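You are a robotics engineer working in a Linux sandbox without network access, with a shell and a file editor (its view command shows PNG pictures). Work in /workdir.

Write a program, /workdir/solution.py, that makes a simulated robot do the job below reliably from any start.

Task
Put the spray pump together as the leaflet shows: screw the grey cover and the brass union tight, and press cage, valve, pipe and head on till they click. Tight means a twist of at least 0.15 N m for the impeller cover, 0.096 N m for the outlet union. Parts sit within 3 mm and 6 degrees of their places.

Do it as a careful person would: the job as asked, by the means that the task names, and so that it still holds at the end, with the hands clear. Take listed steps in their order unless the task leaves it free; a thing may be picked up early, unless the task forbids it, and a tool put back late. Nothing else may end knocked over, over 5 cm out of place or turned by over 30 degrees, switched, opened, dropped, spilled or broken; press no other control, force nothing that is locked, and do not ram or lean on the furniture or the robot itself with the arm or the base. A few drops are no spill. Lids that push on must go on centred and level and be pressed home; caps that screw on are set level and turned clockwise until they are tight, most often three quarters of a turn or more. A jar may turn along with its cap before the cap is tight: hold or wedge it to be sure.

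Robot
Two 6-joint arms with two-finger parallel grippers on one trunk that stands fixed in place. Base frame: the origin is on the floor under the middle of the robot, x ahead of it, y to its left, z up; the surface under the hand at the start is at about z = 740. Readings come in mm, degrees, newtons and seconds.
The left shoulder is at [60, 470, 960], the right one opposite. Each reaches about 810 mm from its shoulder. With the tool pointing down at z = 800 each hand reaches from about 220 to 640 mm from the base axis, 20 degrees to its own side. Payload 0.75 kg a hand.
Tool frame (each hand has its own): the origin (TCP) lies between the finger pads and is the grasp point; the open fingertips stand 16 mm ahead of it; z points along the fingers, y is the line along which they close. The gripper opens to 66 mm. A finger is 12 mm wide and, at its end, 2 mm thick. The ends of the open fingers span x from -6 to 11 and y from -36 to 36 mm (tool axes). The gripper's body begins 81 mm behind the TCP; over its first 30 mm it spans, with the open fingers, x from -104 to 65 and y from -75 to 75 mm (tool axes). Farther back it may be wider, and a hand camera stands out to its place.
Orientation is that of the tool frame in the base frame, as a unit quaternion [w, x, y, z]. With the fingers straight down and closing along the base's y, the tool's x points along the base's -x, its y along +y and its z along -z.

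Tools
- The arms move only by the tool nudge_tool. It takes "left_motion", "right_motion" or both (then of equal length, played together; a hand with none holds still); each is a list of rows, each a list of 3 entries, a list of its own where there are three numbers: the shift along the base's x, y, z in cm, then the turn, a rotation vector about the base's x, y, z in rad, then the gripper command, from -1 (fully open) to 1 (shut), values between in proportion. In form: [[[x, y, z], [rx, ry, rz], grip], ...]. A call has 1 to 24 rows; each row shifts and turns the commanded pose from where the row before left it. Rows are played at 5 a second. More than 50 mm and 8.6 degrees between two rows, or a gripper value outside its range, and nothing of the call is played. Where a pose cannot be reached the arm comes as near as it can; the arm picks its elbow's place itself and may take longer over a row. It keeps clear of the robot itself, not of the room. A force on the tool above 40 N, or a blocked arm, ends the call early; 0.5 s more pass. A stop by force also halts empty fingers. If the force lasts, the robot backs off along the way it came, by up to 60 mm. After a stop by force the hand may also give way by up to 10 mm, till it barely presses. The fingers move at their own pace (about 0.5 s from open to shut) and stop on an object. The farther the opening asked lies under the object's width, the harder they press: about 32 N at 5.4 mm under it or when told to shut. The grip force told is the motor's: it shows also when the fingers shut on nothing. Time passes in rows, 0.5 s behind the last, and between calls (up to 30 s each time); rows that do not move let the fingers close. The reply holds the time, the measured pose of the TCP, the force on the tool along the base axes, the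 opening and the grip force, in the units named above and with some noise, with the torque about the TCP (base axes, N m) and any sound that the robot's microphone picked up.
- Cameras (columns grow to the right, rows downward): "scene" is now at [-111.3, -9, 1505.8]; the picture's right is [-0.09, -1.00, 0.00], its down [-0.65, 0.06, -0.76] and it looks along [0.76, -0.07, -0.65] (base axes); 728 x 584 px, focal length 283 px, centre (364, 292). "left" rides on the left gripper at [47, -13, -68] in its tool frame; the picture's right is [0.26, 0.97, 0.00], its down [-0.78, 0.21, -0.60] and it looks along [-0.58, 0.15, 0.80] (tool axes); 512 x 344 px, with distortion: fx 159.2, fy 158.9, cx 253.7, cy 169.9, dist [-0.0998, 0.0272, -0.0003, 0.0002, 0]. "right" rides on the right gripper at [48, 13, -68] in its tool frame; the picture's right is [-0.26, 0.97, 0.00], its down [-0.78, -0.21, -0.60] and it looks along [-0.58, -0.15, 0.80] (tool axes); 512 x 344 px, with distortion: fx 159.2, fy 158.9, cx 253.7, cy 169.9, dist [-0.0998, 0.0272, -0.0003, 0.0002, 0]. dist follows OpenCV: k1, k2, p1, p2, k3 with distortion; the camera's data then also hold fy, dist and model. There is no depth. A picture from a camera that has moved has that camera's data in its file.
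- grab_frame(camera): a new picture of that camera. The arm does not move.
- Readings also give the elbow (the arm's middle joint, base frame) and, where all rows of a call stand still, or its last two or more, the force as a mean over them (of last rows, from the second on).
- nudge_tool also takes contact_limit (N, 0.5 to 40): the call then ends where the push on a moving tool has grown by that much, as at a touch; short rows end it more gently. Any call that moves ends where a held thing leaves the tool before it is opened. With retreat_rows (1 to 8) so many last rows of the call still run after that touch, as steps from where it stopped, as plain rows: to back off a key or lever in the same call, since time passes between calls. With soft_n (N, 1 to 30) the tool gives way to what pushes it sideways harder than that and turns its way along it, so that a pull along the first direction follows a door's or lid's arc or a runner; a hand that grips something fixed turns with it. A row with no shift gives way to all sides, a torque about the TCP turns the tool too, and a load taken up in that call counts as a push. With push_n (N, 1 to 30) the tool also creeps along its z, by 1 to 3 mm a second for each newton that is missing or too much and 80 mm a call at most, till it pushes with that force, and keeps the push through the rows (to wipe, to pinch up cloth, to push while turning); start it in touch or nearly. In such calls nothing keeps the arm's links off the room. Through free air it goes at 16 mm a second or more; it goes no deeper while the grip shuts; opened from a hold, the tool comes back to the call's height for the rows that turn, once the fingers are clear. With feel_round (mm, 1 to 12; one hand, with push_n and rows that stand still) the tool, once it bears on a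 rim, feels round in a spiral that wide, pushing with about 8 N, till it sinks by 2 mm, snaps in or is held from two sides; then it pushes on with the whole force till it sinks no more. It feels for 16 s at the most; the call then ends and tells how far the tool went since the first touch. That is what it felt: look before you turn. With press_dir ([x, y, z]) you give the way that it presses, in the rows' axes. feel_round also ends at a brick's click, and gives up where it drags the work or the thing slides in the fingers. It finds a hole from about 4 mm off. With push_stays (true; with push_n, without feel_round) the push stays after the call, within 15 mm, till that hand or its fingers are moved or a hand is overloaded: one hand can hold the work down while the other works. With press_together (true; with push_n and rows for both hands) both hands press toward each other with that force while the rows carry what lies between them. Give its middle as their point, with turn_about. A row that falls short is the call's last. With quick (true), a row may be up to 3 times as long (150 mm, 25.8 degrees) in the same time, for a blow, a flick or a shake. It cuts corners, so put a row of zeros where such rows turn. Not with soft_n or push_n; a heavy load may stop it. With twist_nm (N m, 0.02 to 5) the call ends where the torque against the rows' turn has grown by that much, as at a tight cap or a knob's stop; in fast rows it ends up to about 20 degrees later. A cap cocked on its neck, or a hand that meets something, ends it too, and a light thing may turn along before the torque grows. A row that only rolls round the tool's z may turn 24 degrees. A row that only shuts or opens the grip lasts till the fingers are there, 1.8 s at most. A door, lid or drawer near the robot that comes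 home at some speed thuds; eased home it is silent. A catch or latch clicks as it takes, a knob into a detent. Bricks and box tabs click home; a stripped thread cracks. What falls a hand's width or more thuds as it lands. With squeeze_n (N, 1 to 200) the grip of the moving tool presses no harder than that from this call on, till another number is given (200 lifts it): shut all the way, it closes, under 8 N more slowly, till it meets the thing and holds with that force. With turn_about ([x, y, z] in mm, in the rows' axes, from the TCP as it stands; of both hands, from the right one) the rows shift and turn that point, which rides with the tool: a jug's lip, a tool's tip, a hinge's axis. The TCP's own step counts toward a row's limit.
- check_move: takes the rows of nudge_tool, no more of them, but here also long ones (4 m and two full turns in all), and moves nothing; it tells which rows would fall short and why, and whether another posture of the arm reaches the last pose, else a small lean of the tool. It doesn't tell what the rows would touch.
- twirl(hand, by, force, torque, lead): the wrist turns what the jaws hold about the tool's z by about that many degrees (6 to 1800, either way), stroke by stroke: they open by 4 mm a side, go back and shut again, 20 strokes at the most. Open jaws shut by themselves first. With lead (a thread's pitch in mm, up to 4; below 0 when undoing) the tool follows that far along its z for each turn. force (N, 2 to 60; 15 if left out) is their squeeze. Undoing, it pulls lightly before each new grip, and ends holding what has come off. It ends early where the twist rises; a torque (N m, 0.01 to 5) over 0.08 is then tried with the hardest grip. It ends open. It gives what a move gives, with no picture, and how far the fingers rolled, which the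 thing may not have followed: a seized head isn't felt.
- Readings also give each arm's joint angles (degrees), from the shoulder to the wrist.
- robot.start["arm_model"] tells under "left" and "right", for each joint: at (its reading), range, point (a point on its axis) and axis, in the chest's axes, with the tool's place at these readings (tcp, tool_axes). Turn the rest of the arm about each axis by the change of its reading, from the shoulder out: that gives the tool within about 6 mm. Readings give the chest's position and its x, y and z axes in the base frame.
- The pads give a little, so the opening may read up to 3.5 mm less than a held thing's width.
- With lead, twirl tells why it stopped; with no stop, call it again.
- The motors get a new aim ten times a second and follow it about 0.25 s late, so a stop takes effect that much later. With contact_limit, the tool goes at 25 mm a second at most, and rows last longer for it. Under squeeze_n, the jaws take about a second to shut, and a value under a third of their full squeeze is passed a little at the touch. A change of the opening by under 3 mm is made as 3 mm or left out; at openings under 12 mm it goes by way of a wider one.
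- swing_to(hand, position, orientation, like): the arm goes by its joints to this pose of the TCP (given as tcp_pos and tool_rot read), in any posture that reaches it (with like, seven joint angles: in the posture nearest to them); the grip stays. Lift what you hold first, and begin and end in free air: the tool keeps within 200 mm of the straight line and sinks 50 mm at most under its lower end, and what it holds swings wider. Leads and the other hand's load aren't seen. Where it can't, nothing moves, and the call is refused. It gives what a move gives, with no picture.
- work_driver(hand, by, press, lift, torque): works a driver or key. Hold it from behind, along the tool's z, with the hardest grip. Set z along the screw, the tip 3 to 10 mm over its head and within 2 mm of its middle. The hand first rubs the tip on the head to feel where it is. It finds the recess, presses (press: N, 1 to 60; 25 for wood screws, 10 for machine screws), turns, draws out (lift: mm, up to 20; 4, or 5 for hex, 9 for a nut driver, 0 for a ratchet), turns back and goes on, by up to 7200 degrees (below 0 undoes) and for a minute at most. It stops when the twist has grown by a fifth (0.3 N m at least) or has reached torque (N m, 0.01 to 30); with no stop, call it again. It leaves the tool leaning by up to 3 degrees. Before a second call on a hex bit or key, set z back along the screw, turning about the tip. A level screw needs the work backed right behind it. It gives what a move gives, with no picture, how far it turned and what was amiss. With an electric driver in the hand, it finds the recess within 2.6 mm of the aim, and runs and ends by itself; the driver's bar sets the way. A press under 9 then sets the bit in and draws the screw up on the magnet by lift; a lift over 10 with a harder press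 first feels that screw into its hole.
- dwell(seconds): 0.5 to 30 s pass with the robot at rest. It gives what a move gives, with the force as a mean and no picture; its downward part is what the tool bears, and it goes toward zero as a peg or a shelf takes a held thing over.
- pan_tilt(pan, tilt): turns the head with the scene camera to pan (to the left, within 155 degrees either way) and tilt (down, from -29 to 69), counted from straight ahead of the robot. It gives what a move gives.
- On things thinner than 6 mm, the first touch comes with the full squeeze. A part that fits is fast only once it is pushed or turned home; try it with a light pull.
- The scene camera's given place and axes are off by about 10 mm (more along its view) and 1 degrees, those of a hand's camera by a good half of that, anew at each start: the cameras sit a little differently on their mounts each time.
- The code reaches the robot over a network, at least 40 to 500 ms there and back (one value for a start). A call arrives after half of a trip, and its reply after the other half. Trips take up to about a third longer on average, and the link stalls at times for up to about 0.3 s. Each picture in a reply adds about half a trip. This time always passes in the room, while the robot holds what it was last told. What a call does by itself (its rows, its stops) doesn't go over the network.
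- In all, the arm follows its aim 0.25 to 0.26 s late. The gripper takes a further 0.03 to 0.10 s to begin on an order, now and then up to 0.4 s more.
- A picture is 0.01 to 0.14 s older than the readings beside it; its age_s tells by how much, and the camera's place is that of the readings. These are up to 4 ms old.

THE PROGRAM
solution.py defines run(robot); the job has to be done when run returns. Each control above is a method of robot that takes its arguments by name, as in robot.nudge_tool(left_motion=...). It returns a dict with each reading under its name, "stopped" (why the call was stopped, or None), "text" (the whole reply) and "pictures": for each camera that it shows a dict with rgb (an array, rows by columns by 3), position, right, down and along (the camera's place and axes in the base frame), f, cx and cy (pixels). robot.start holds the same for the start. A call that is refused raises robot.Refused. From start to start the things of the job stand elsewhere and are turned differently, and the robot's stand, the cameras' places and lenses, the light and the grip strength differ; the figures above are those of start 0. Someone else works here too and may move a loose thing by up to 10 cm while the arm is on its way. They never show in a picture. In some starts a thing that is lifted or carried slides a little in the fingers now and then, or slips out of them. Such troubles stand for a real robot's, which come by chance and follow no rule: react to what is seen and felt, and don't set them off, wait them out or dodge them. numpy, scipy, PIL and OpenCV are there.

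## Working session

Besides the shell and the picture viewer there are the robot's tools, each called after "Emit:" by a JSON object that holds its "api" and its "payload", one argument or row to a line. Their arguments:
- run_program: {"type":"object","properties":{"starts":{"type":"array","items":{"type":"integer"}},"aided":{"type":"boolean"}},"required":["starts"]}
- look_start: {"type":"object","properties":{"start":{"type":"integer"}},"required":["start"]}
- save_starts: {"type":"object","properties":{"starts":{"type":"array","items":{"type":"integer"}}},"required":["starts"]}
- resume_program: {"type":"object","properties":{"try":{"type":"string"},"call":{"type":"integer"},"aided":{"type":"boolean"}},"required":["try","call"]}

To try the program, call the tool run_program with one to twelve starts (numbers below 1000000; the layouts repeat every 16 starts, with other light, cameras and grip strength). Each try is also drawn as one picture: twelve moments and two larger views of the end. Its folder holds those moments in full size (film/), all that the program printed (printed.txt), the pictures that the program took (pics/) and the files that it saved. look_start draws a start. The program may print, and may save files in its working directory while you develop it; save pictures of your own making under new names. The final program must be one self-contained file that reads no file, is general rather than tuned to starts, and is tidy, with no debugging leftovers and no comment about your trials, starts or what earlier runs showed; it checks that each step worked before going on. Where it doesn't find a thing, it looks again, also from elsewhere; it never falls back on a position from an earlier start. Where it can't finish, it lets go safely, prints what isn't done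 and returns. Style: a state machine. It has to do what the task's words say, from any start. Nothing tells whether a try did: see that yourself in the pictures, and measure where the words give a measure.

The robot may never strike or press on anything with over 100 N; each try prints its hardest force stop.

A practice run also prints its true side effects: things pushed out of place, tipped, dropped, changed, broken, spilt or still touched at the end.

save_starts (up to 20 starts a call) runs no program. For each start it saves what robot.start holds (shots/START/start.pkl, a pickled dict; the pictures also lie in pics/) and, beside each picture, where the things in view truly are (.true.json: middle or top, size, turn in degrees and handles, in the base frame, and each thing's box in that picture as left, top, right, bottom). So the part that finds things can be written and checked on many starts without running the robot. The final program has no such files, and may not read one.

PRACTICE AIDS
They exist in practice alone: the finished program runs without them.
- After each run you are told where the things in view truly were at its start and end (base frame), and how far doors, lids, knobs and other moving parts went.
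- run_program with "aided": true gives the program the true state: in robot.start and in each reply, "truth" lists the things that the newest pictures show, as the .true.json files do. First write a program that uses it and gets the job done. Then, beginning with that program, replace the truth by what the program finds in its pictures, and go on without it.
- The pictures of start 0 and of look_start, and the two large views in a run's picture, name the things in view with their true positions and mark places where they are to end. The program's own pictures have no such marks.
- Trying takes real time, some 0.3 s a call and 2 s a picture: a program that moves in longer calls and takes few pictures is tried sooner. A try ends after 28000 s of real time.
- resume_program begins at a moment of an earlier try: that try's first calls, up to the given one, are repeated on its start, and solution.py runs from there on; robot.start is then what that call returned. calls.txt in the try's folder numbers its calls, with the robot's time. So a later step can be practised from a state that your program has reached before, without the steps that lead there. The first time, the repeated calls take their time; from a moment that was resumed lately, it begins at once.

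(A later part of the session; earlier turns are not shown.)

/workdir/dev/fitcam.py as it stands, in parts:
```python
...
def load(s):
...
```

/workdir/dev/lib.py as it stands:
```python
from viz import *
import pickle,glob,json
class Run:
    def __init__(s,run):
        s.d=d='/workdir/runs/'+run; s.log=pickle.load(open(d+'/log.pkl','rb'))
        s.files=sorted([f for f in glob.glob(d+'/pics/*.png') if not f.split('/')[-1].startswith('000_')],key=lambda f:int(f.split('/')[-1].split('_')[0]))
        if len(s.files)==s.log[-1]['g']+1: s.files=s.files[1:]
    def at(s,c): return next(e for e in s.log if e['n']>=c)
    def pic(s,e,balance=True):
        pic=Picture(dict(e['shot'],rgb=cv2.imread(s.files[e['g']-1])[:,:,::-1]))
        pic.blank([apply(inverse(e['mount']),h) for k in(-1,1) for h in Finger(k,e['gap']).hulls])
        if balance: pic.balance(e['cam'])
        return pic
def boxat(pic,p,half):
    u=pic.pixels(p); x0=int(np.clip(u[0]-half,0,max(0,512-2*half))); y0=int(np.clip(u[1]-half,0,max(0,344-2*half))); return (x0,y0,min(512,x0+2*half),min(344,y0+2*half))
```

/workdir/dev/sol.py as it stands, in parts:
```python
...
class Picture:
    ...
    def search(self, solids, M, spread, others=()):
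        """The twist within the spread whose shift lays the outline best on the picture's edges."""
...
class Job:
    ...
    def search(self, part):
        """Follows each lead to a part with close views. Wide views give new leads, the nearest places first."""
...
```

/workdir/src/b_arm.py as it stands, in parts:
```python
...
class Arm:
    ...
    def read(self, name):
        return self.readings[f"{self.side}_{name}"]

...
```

```bash
cd /workdir/dev; python3 - <<'E'
from lib import *
tr=pickle.load(open('/workdir/runs/071_start140/trace.pkl','rb'))
for e in tr:
    if 884<=e['n']<=906: print(e['n'],e['who'][:12],'T',None if e['goal'] is None else e['goal'][:3,3],'p1',e['p1'][:3,3],'F',e['F'],'q1',e['q1'],'lead',e['cmds'][0]-e['q1']-e['droop'],'droop',e['droop'][:3],e['stop'])
E
```

```text
884 inch<approac T [ 698.3 -303.9  824.1] p1 [ 693.6 -304.1  813.8] F [-4.9 -0.2  2.3] q1 [ 8.7 69.4 22.8 23.  72.6 -3. ] lead [-0.4  5.4 -8.6 -0.4  4.4  2. ] droop [ 0.2 -1.1 -0.9] None
885 inch<approac T [ 698.3 -303.9  813.8] p1 [ 698.4 -305.3  818. ] F [-1.2  0.4  2.9] q1 [ 8.7 69.6 21.8 22.6 72.1 -2.6] lead [ -0.3   6.6 -10.2  -0.3   5.3   2. ] droop [ 0.2 -1.1 -0.9] None
886 inch<approac T [ 698.3 -303.9  818. ] p1 [ 696.7 -304.3  817.2] F [-7.1 -0.3  2.3] q1 [ 8.7 69.3 22.5 22.9 72.1 -2.9] lead [ -0.4   7.9 -12.9  -0.2   6.6   2.4] droop [ 0.2 -1.1 -0.9] None
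887 inch<approac T [ 698.3 -303.9  812.2] p1 [ 695.1 -304.5  810.4] F [-3.8 -1.7  2.5] q1 [ 8.7 69.6 23.3 23.  71.6 -3.3] lead [ -0.3   9.2 -15.9  -0.5   7.8   2.8] droop [ 0.2 -1.1 -0.9] None
888 inch<approac T [ 698.3 -303.9  810.4] p1 [ 696.7 -303.6  816.3] F [-15.5  -1.4   2.9] q1 [ 8.7 69.3 22.7 23.1 71.8 -4. ] lead [ -0.4  10.7 -17.9  -0.7   8.4   3.9] droop [ 0.2 -1.1 -0.9] None
889 inch<approac T [ 698.3 -303.9  816.3] p1 [ 697.  -304.6  816.3] F [-11.   -1.1   3.4] q1 [ 8.7 69.6 22.  22.9 72.3 -3.5] lead [ -0.3  11.6 -19.5  -0.8   9.    4.4] droop [ 0.2 -1.1 -0.9] None
890 inch<approac T [ 698.3 -303.9  811.3] p1 [ 695.1 -305.6  800.5] F [0.8 0.9 2.4] q1 [ 8.9 69.8 24.4 22.4 70.2 -3.2] lead [  0.2  12.7 -23.9  -1.1  11.6   5. ] droop [ 0.2 -1.1 -0.9] None
891 inch<approac T [ 698.3 -303.9  800.5] p1 [ 694.9 -304.1  800.1] F [1.  0.  1.7] q1 [ 9.  70.3 23.7 22.4 70.6 -3.1] lead [  0.1  13.7 -25.9  -0.7  12.1   4.9] droop [ 0.2 -1.1 -0.9] None
892 inch<approac T [ 698.3 -303.9  800.1] p1 [ 688.5 -305.4  779.4] F [11.2  1.4 -2.4] q1 [ 9.  69.6 28.8 22.7 67.4 -4.8] lead [  0.1  15.7 -33.6  -1.4  16.1   6.8] droop [ 0.2 -1.1 -0.9] None
894 inch<steer T [ 697.4 -304.   802.5] p1 [ 690.7 -304.9  797.6] F [11.2  1.3 -1.9] q1 [ 9.  66.7 31.3 22.7 66.4 -4.7] lead [  0.1  18.5 -39.5  -1.6  18.9   7.5] droop [ 0.2 -1.1 -0.9] None
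895 inch<steer T [ 697.4 -304.   802.5] p1 [ 688.6 -304.9  802.1] F [11.2  0.8 -1.5] q1 [ 9.  64.6 34.7 23.  64.7 -6. ] lead [  0.   22.4 -47.   -2.3  22.2   9.4] droop [ 0.2 -1.1 -0.9] None
896 inch<steer T [ 697.4 -304.   802.5] p1 [ 684.5 -307.5  802.4] F [10.5  1.6 -1.4] q1 [ 9.  61.8 40.2 23.  61.5 -6.5] lead [  0.1  27.8 -57.8  -2.8  27.3  11.3] droop [ 0.2 -1.1 -0.9] None
897 inch<steer T [ 697.4 -304.   802.5] p1 [ 674.7 -309.   800.5] F [ 9.7  1.3 -1.7] q1 [ 9.  58.3 47.8 23.9 57.4 -8. ] lead [  0.1  35.1 -72.7  -3.9  34.4  14.1] droop [ 0.2 -1.1 -0.9] None
899 inch<steer T [ 697.5 -304.1  802.6] p1 [ 656.2 -313.3  801.1] F [ 6.7  0.6 -1.7] q1 [  9.1  52.4  59.4  25.   51.  -10.6] lead [  0.   46.3 -95.2  -5.7  45.3  18.6] droop [ 0.2 -1.1 -0.9] None
900 inch<steer T [ 697.5 -304.1  802.6] p1 [ 621.4 -323.9  799.3] F [ 5.9  0.9 -1.6] q1 [  9.1  44.7  75.   25.8  42.8 -12.8] lead [  -0.    62.1 -126.6   -7.8   60.4   23.9] droop [ 0.2 -1.1 -0.9] None
902 inch<steer T [ 697.5 -304.1  802.6] p1 [ 554.2 -339.8  797.4] F [ 5.4  1.6 -1.2] q1 [  9.1  33.3  97.8  30.7  30.8 -18.8] lead [  -0.    85.1 -172.4  -14.4   82.6   33.6] droop [ 0.2 -1.1 -0.9] None
906 inch<steer T [ 697.5 -304.1  802.6] p1 [ 430.  -378.7  791.6] F [ 3.7  0.3 -2.1] q1 [  8.5  17.  131.4  52.1  12.6 -39.3] lead [   0.   118.7 -239.6  -39.7  115.8   59.6] droop [ 0.2 -1.1 -0.9] None
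```

```bash
cd /workdir/dev; grep -H "passed its limit" ../runs/0[5-7]*/log.txt | cut -c1-90; python3 - <<'E'
from lib import *
import re
for run in ('068_start111',):
    n=int(re.search(r'\[(\d+)\].*passed its limit',open('/workdir/runs/%s/log.txt'%run).read())[1])
    tr=pickle.load(open('/workdir/runs/%s/trace.pkl'%run,'rb'))
    for e in tr:
        if n-5<=e['n']<=n+3: print(e['n'],e['who'][:16],e['p1'][:3,3],e['F'],e['M'],e['gap'],'lead',e['cmds'][0]-e['q1']-e['droop'])
L=[]
for d in glob.glob('/workdir/runs/06[58]_*/trace.pkl')+glob.glob('/workdir/runs/071_*/trace.pkl'):
    tr=pickle.load(open(d,'rb'))
    l=np.array([np.abs(e['c0']-e['q0']-e['droop']) for e in tr if e['who'].startswith('inch')])
    L.append(l); 
    if l.max()>4: print(d[-22:-10],l.max(0),[(e['n'],e['who'][5:9]) for e in tr if e['who'].startswith('inch') and np.abs(e['c0']-e['q0']-e['droop']).max()>4][:5])
L=np.concatenate(L); print(len(L),np.percentile(L,[99,99.8],axis=0))
E
```

```text
../runs/053_start33/log.txt:[293]     ! nudge_tool stopped in row 8 (right hand): the forc
../runs/053_start33/log.txt:[646]     ! nudge_tool stopped in row 8 (right hand): the forc
../runs/053_start33/log.txt:[647] TROUBLE fetch the right arm was stopped (stopped in row 
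../runs/053_start54/log.txt:[1312]     ! nudge_tool stopped in row 4 (right hand): the for
../runs/068_start111/log.txt:[760]     ! nudge_tool stopped in row 1 (right hand): the for
../runs/071_start140/log.txt:[754]     ! nudge_tool stopped in row 1 (right hand): the for
755 roll<tighten [306.7 -54.1 813.5] [-0.1  1.8 19.5] [0.2 0.1 0.3] 24.2 lead [-0.2  1.3  1.1  0.   0.3  0.6]
756 roll<tighten [306.4 -54.3 813.5] [ 1.9  3.5 20.2] [0.2 0.1 0.2] 24.2 lead [-0.2  1.4  1.   0.1  0.3  0.4]
757 roll<tighten [306.4 -54.3 813.3] [ 1.7  1.9 19.2] [0.2 0.1 0.3] 24.2 lead [-0.2  1.4  1.   0.1  0.3  0.6]
758 roll<tighten [306.3 -54.3 813.1] [ 0.4  2.  17.5] [0.3 0.1 0.4] 24.4 lead [-0.2  1.3  1.   0.1  0.3  0.8]
759 ease<screw [306.1 -54.2 813. ] [ 0.5 -1.1  7.6] [0.1 0.1 0.1] 24.4 lead [ 0.  -0.   0.1 -0.1 -0.1 -0.1]
761 open_to<screw [306.2 -56.4 810.1] [-0.1 -0.1  4.2] [ 0.1 -0.  -0. ] 30.5 lead [ 0.1 -0.2 -0.3  0.1  0.2 -0.2]
762 follow<move [303.6 -61.3 836.3] [-0.2  0.7 -2.8] [ 0.  -0.  -0.1] 33.7 lead [ 0.  -1.8 -1.2 -0.1  0.3 -0. ]
763 follow<move [303.  -78.6 887.1] [ 1.6  3.9 -0.5] [-0.  0. -0.] 65.8 lead [-0.3 -0.5  0.8  0.1 -0.6 -0.2]
071_start140 [  0.7  85.1 172.4  14.4  82.6  33.6] [(884, 'appr'), (885, 'appr'), (886, 'appr'), (887, 'appr'), (888, 'appr')]
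16129 [[0.8 1.6 1.6 0.9 1.2 1.1]
 [1.2 2.8 2.6 1.4 2.  1.7]]
```

```bash
cd /workdir/dev; sed -n '/ACCEPT pipe/,/TROUBLE fetch it is not/p' ../runs/071_start133/log.txt | cut -c1-150 | head -24; python3 ov.py 071_start133 head 80 1166 1168 1170 1172 1174 1176 1178 1180 1202 1204 1206 1210
```

```text
[1156] ACCEPT pipe t=2360 cpu=254
[1156] CHECK_BASE head t=2360 cpu=254
[1156] LOCATE head t=2360 cpu=254
[1176]   adopt head est[ 734. -181.  771.]/52/178 true[ 419. -372.  755.]/180/-149
[1176] ASSESS head est[ 734. -181.  771.]/52/178 true[ 419. -372.  755.]/180/-149
[1176] FETCH head t=2418 cpu=257
[1176]   hold right slant 4 cost 13 direct 25.5
[1196]   touch F [-3.9 -2.8  4.4] short by [-5.2  2.9 11.6]
[1196] TROUBLE fetch something is in the fingers' way
[1196] RECOVER head est[ 731. -185.  773.]/52/177 true[ 419. -372.  755.]/180/-149
[1197] CHECK_BASE head t=2453 cpu=258
[1203] LOCATE head t=2468 cpu=260
[1210]   adopt head est[ 736. -195.  762.]/2/157 true[ 419. -372.  755.]/180/-149
[1210] ASSESS head est[ 736. -195.  762.]/2/157 true[ 419. -372.  755.]/180/-149
[1210] FETCH head t=2486 cpu=262
[1210]   hold right slant 48 cost 31 stage 25.5
[1212]   adopt head est[ 735. -181.  773.]/6/-107 true[ 419. -372.  755.]/180/-149
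[1226]   unseen head head 0.27/83/0.7
[1227]     press 2 [-1.7 -0.6  2.1] [ 728.2 -185.4  791.6]
[1229]   unseen head head 0.21/30/0.6
[1229]   took gap 0.0 F 1.9 pad[-2.6 -1.  20.1] axis[-42.   0. -38.] head 0.21/30/0.6
[1230] TROUBLE fetch it is not in the hand
[1339] ACCEPT pipe t=2792 cpu=295
[1339] CHECK_BASE head t=2792 cpu=295
```

View /workdir/pics/m.png

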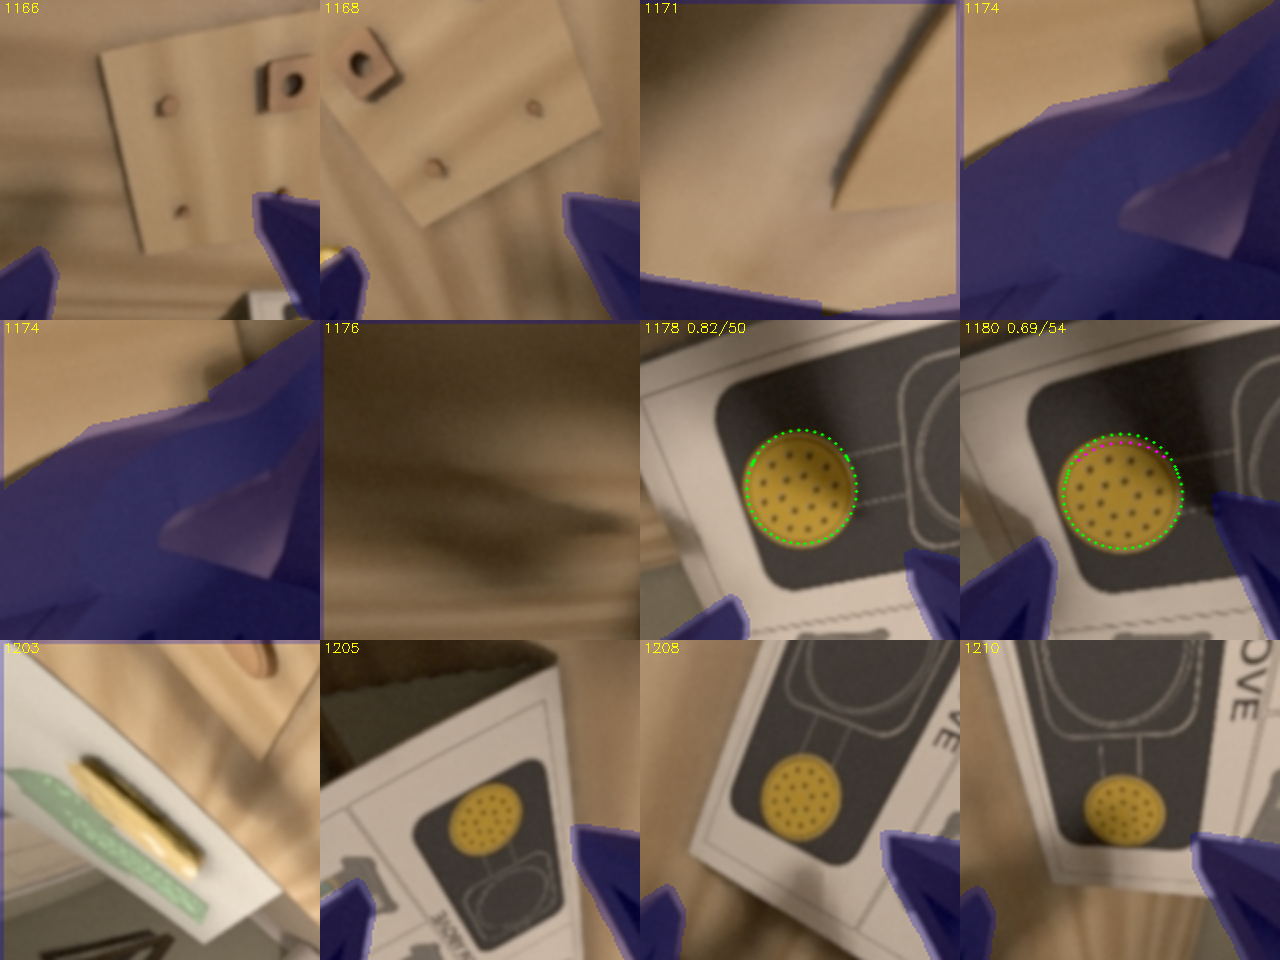

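```bash
cd /workdir && wc -l src/*.py && ls
```

```text
    99 src/a_base.py
   230 src/b_arm.py
   161 src/c_shapes.py
   224 src/d_sight.py
   291 src/e_world.py
    98 src/e_x_find.py
   329 src/f_plan.py
   460 src/g_skills.py
   254 src/h_job.py
  2146 total
dev
pics
runs
shots
solution.py
src
src_047
src_050
src_053
src_054
src_064
src_067
start0
```

```bash
cd /workdir && cat src/a_base.py src/b_arm.py
```

```text
"""Assembles the spray pump as its leaflet shows, with two arms and their hand cameras.

Lengths are in mm and angles in degrees unless said otherwise. A pose is a 4 x 4 matrix.
"""
import functools
import itertools
import math
import re
from collections import namedtuple

import cv2
import numpy as np
from scipy.spatial.transform import Rotation

TABLE, BOARD, BOSS, DECK = 740.0, 749.0, 761.0, 791.0
WORK_AREA = np.array([[172.0, -580.0], [765.0, 480.0]])
UP = np.array([0.0, 0.0, 1.0])


# ------------------------------------------------------------------ geometry

def unit(v):
    v = np.asarray(v, float)
    return v / (np.linalg.norm(v, axis=-1, keepdims=True) + 1e-12)


def norm(v):
    return float(np.linalg.norm(v))


def rot_y(angle):
    c, s = math.cos(math.radians(angle)), math.sin(math.radians(angle))
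    return np.array([[c, 0, s], [0, 1, 0], [-s, 0, c]])


def rot_z(angle):
    c, s = math.cos(math.radians(angle)), math.sin(math.radians(angle))
    return np.array([[c, -s, 0], [s, c, 0], [0, 0, 1]])


def from_rotvec(v):
    return cv2.Rodrigues(np.array(v, float))[0]


def to_rotvec(R):
    return Rotation.from_matrix(R).as_rotvec()


def pose(R=np.eye(3), p=(0, 0, 0)):
    T = np.eye(4)
    T[:3, :3], T[:3, 3] = R, p
    return T


def inverse(T):
    return pose(T[:3, :3].T, -T[:3, :3].T @ T[:3, 3])


def apply(T, points):
    return np.asarray(points, float) @ T[:3, :3].T + T[:3, 3]


def shifted(T, by):
    return pose(T[:3, :3], T[:3, 3] + by)


def from_twist(x):
    """The pose of a shift (mm) and a rotation vector (rad)."""
    return pose(from_rotvec(x[3:]), x[:3])


def to_twist(T):
    return np.r_[T[:3, 3], to_rotvec(T[:3, :3])]


def angle_between(a, b):
    return math.degrees(math.acos(np.clip(unit(a) @ unit(b), -1, 1)))


def heading_of(v):
    return math.degrees(math.atan2(v[1], v[0]))


def wrap(angle):
    return (angle + 180) % 360 - 180


def turn_onto(a, b):
    """The least rotation that takes direction a to direction b."""
    axis = np.cross(a, b)
    if norm(axis) < 1e-9:
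        axis = np.cross(a, [0.6, 0.8, 0.1])
    return from_rotvec(unit(axis) * math.radians(angle_between(a, b)))


def tool_axes(heading, lean=0.0, roll=0.0):
    """Fingers down, leaning towards the heading; without roll the hand camera is behind them."""
    return rot_z(heading) @ rot_y(180 - lean) @ rot_z(roll)


# ------------------------------------------------------------------ arms

UPPER_ARM, FOREARM, HAND, ELBOW_CRANK = 305.9, 300.0, 199.7, 11.31
JOINT_LOW = np.array([-170, -60, 20, -165, 8, -170.0])
JOINT_HIGH = np.array([170, 70.5, 165, 165, 122, 170.0])
JOINT_STIFFNESS = np.array([2.6, 5.0, 2.8, 1.0, 0.9, 1.0])
JOINT_SLACK = np.array([0.25, 0.6, 0.4, 0.15, 0.12, 0.2])
WORKING_POSTURE = np.array([0, 25, 85, 0, 70, 0.0])
FULL_GAP, TIPS, REACH = 66.0, 16.6, 750.0
CAMERA_PLACE = np.array([47.5, 12.7, -67.8])
CAMERA_AXES = np.array([[-0.256, 0.9667, 0.0], [-0.7754, -0.205, -0.5972], [-0.5773, -0.153, 0.802]]).T


class Trouble(Exception):
    """A step did not go as it should; the state machine decides what follows."""


class Arm:
    """One arm. Its joints read a little wrong (offset) and trail their aim by friction (slack)."""

    def __init__(self, robot, side, readings):
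        self.robot, self.side, self.readings = robot, side, readings
        self.sign = 1 if side == "right" else -1
        self.shoulder = np.array(robot.start["arm_model"][side]["point"][1]) + robot.start["chest position"]
        mirror = np.diag([1, self.sign, 1])
        axes = Rotation.from_matrix(mirror @ CAMERA_AXES @ np.diag([self.sign, 1, 1])).as_matrix()
        self.mount, self.offset = pose(axes, mirror @ CAMERA_PLACE), np.zeros(6)
        self.way, self.clicked = np.ones(6), False
        self.update(readings)
        self.told_mount = pose(axes, apply(inverse(self.pose), robot.start["pictures"][side]["position"]))
        self.command, self.droop = self.q_read, np.zeros(6)
        self.opening = FULL_GAP

    # kinematics

    def chain(self, q):
        """The elbow's place, the forearm's frame at the wrist and the tool's pose."""
        base = rot_z(q[0])
        elbow = self.shoulder + (base @ rot_y(q[1] + ELBOW_CRANK))[:, 2] * UPPER_ARM
        fore = base @ rot_y(q[1] + q[2])
        wrist = elbow + fore[:, 2] * FOREARM
        R = fore @ rot_z(q[3]) @ rot_y(q[4]) @ rot_z(q[5])
        return elbow, pose(fore, wrist), pose(R, wrist + R[:, 2] * HAND)

    def forward(self, q):
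        return self.chain(q)[2]

    def solve(self, T):
        """The joint angles for a tool pose, or None beyond the arm's length."""
        w = T[:3, 3] - T[:3, 2] * HAND - self.shoulder
        d = norm(w)
        if not 60 < d < UPPER_ARM + FOREARM - 0.01:
            return None
        bend = math.degrees(math.acos((d * d - UPPER_ARM ** 2 - FOREARM ** 2) / (2 * UPPER_ARM * FOREARM)))
        rise = math.degrees(math.acos(w[2] / d) - math.acos((d * d + UPPER_ARM ** 2 - FOREARM ** 2) / (2 * d * UPPER_ARM)))
        M = (rot_z(heading_of(w)) @ rot_y(rise + bend)).T @ T[:3, :3]
        return np.array([heading_of(w), rise - ELBOW_CRANK, bend + ELBOW_CRANK, heading_of(M[:, 2]),
                         angle_between(M[:, 2], UP), heading_of([-M[2, 0], M[2, 1]])])

    def joints_for(self, T, margin=0.0):
        """The joint angles for a tool pose if they lie within the joints' ranges, else None."""
        q = self.solve(T)
        if q is not None and (JOINT_LOW + margin <= q - self.offset).all() and (q - self.offset <= JOINT_HIGH - margin).all():
            return q
        return None

    def jacobian(self, q):
        """Tool shift (m) and turn (rad) for each radian of each joint, in the base frame."""
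        T = self.forward(q)
        columns = []
        for step in np.eye(6) * 0.01:
            U = self.forward(q + step)
            columns.append(np.r_[(U[:3, 3] - T[:3, 3]) / 1000, to_rotvec(U[:3, :3] @ T[:3, :3].T)])
        return np.array(columns).T / math.radians(0.01)

    def bearing(self, p):
        return heading_of(np.asarray(p)[:2] - self.shoulder[:2])

    # readings

    def read(self, name):
        return self.readings[f"{self.side}_{name}"]

    def listen(self, reply):
        self.clicked |= re.search(r"heard:.*(snap|click)", reply["text"]) is not None

    def update(self, reply):
        self.readings.update(reply)
        self.listen(reply)
        w, x, y, z = self.read("tool_rot")
        self.q_read = np.delete(self.read("joint angles"), 2) * [self.sign, 1, 1, self.sign, 1, self.sign]
        self.note(pose(Rotation.from_quat([x, y, z, w]).as_matrix(), self.read("tcp_pos")))

    def note(self, T):
        """A tool pose that was read tells the joints more finely than their own readings do."""
        q = self.solve(T)
        if q is not None and np.abs(q - self.q_read).max() < 5:
            self.q_read = q

    @property
    def q(self):
        return self.q_read + self.offset

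    @property
    def pose(self):
        return self.forward(self.q)

    @property
    def camera(self):
        return self.pose @ self.mount

    @property
    def lead(self):
        return self.command - self.droop - self.q_read

    @lead.setter
    def lead(self, lead):
        self.droop = self.command - self.q_read - lead

    @property
    def gap(self):
        return self.read("finger_gap")

    @property
    def push(self):
        return self.read("wrist_force")[2]

    # motion

    def play(self, aims, **options):
        """Sends joint aims as rows and returns why they were stopped, if they were."""
        for first in range(0, len(aims), 24):
            commands = [self.command] + [q - self.offset + self.droop for q in aims[first:first + 24]]
            poses = [self.forward(q) for q in commands]
            grip = 1 - 2 * self.opening / FULL_GAP
            rows = [[((b[:3, 3] - a[:3, 3]) / 10).tolist(), to_rotvec(b[:3, :3] @ a[:3, :3].T).tolist(), grip]
                    for a, b in zip(poses, poses[1:])]
            reply = self.robot.nudge_tool(**{f"{self.side}_motion": rows}, **options)
            self.update(reply)
            self.command = commands[-1]
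            if reply["stopped"] or "out of reach" in reply["text"]:
                self.relax()
                return reply["stopped"] or "out of reach"
        return None

    def relax(self):
        """Makes the measured pose the commanded one, so that the command is known again."""
        self.command, self.droop = self.q_read, np.zeros(6)
        T = self.forward(self.command)
        x, y, z, w = Rotation.from_matrix(T[:3, :3]).as_quat()
        self.update(self.robot.swing_to(hand=self.side, position=T[:3, 3].tolist(), orientation=[w, x, y, z],
                                      like=self.read("joint angles")))

    def follow(self, path, rest=1, **options):
        """Goes through joint angles in free air, each aimed ahead by the slack that friction leaves."""
        if np.abs(self.lead).max() > 3:
            self.relax()
        reached, lead = self.q, self.lead
        way, travel, aims = np.zeros(6), np.zeros(6), []
        for q in path:
            step = np.where(np.abs(q - reached) > 0.15, q - reached, 0)
            travel = np.where(step * way < 0, 0, travel) + np.abs(step)
            way = np.where(step != 0, np.sign(step), way)
            reached = reached + step
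            lead = np.where(step != 0, way * JOINT_SLACK, lead)
            aims.append(q + lead)
        stopped = self.play(aims + aims[-1:] * rest, **options)
        self.way = np.where(way == 0, self.way, way)
        if not stopped:
            self.lead = np.where(travel > 1, way * JOINT_SLACK, np.clip(self.lead, -JOINT_SLACK - 0.3, JOINT_SLACK + 0.3))
        return stopped

    def inch(self, T, upright=0.6):
        """A short move. The big joints stick and slip, so they rest where a slight tilt of the tool will do."""
        start, here, lead = self.q, self.pose, self.lead
        weights = np.array([3, 3, upright, 1.5, 1.5, 1.5])
        A = self.jacobian(start) * (weights * np.repeat([math.radians(1000), 1], 3))[:, None]
        b = np.r_[T[:3, 3] - here[:3, 3], np.degrees(to_rotvec(T[:3, :3] @ here[:3, :3].T))] * weights
        choices = []
        for big in ([], [0], [1], [2], [0, 1], [0, 2], [1, 2], [0, 1, 2]):
            change, used = np.zeros(6), big + [3, 4, 5]
            change[used] = np.linalg.solve(A[:, used].T @ A[:, used] + 0.2 * np.eye(len(used)), A[:, used].T @ b)
            turned = change * self.way < 0
            cost = norm(A @ change - b) ** 2 + sum((1, 1, 2)[j] + (1, 8, 4)[j] * turned[j] for j in big)
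            choices.append((cost, change, turned))
        _, change, turned = min(choices, key=lambda choice: choice[0])
        self.way = np.where(turned, -self.way, self.way)
        backlash = np.minimum(np.abs(change[3:]), 0.2)
        lead = np.where(turned, np.r_[self.way[:3] * JOINT_SLACK[:3] * 0.7, lead[3:] + self.way[3:] * backlash], lead)
        rows = max(1, math.ceil(norm(T[:3, 3] - here[:3, 3]) / 2))
        return self.play([start + lead + 0.85 * change * min(1, (k + 1) / rows) for k in range(rows + 1)])

    def line_path(self, T, step=20.0, turn=5.0, start=None):
        start = self.pose if start is None else start
        shift, spin = T[:3, 3] - start[:3, 3], to_rotvec(T[:3, :3] @ start[:3, :3].T)
        n = max(1, math.ceil(norm(shift) / step), math.ceil(math.degrees(norm(spin)) / turn))
        path = [self.joints_for(pose(from_rotvec(spin * t) @ start[:3, :3], start[:3, 3] + shift * t), margin=-4)
                for t in np.arange(1, n + 1) / n]
        if any(q is None for q in path):
            raise Trouble("a pose is out of reach")
        return path

    def joint_path(self, q, start=None, step=30.0, turn=6.0):
        start = self.q if start is None else start
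        probes = [self.forward(start + (q - start) * t) for t in np.linspace(0, 1, 9)]
        moves = np.array([to_twist(inverse(a) @ b) for a, b in zip(probes, probes[1:])])
        rows = max(np.linalg.norm(moves[:, :3], axis=1).max() / step, np.degrees(np.linalg.norm(moves[:, 3:], axis=1).max()) / turn)
        n = max(1, math.ceil(8 * rows))
        return [start + (q - start) * t for t in np.arange(1, n + 1) / n]

    def open_to(self, opening, rows=2, **options):
        self.opening = min(max(opening, 0.0), FULL_GAP)
        return self.play([self.q + self.lead] * rows, **options)

    def roll(self, by, step=22.0, rest=1, **options):
        rows = max(1, math.ceil(abs(by) / step))
        return self.play([self.q + self.lead + [0, 0, 0, 0, 0, by * min(1, (k + 1) / rows)] for k in range(rows + rest)], **options)

    def ease(self):
        """Takes the push off the joints without moving them."""
        return self.play([self.q + self.lead / 2, self.q, self.q])

    def press(self, force, at, rows=2):
        """Moves the joints' aims until their torques have a point that rides with the tool bear down with this force."""
        wanted = np.r_[force * UP, np.cross(at - self.pose[:3, 3], force * UP) / 1000]
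        missing = self.jacobian(self.q).T @ (np.r_[self.read("wrist_force"), self.read("moment")] - wanted)
        change = missing / JOINT_STIFFNESS * [1, 1, 1, 1, 1, 0]
        self.way = np.where(np.abs(change) > 0.2, np.sign(change), self.way)
        return self.play([self.q + self.lead + change * min(1, (k + 1) / rows) for k in range(rows + 2)])
```

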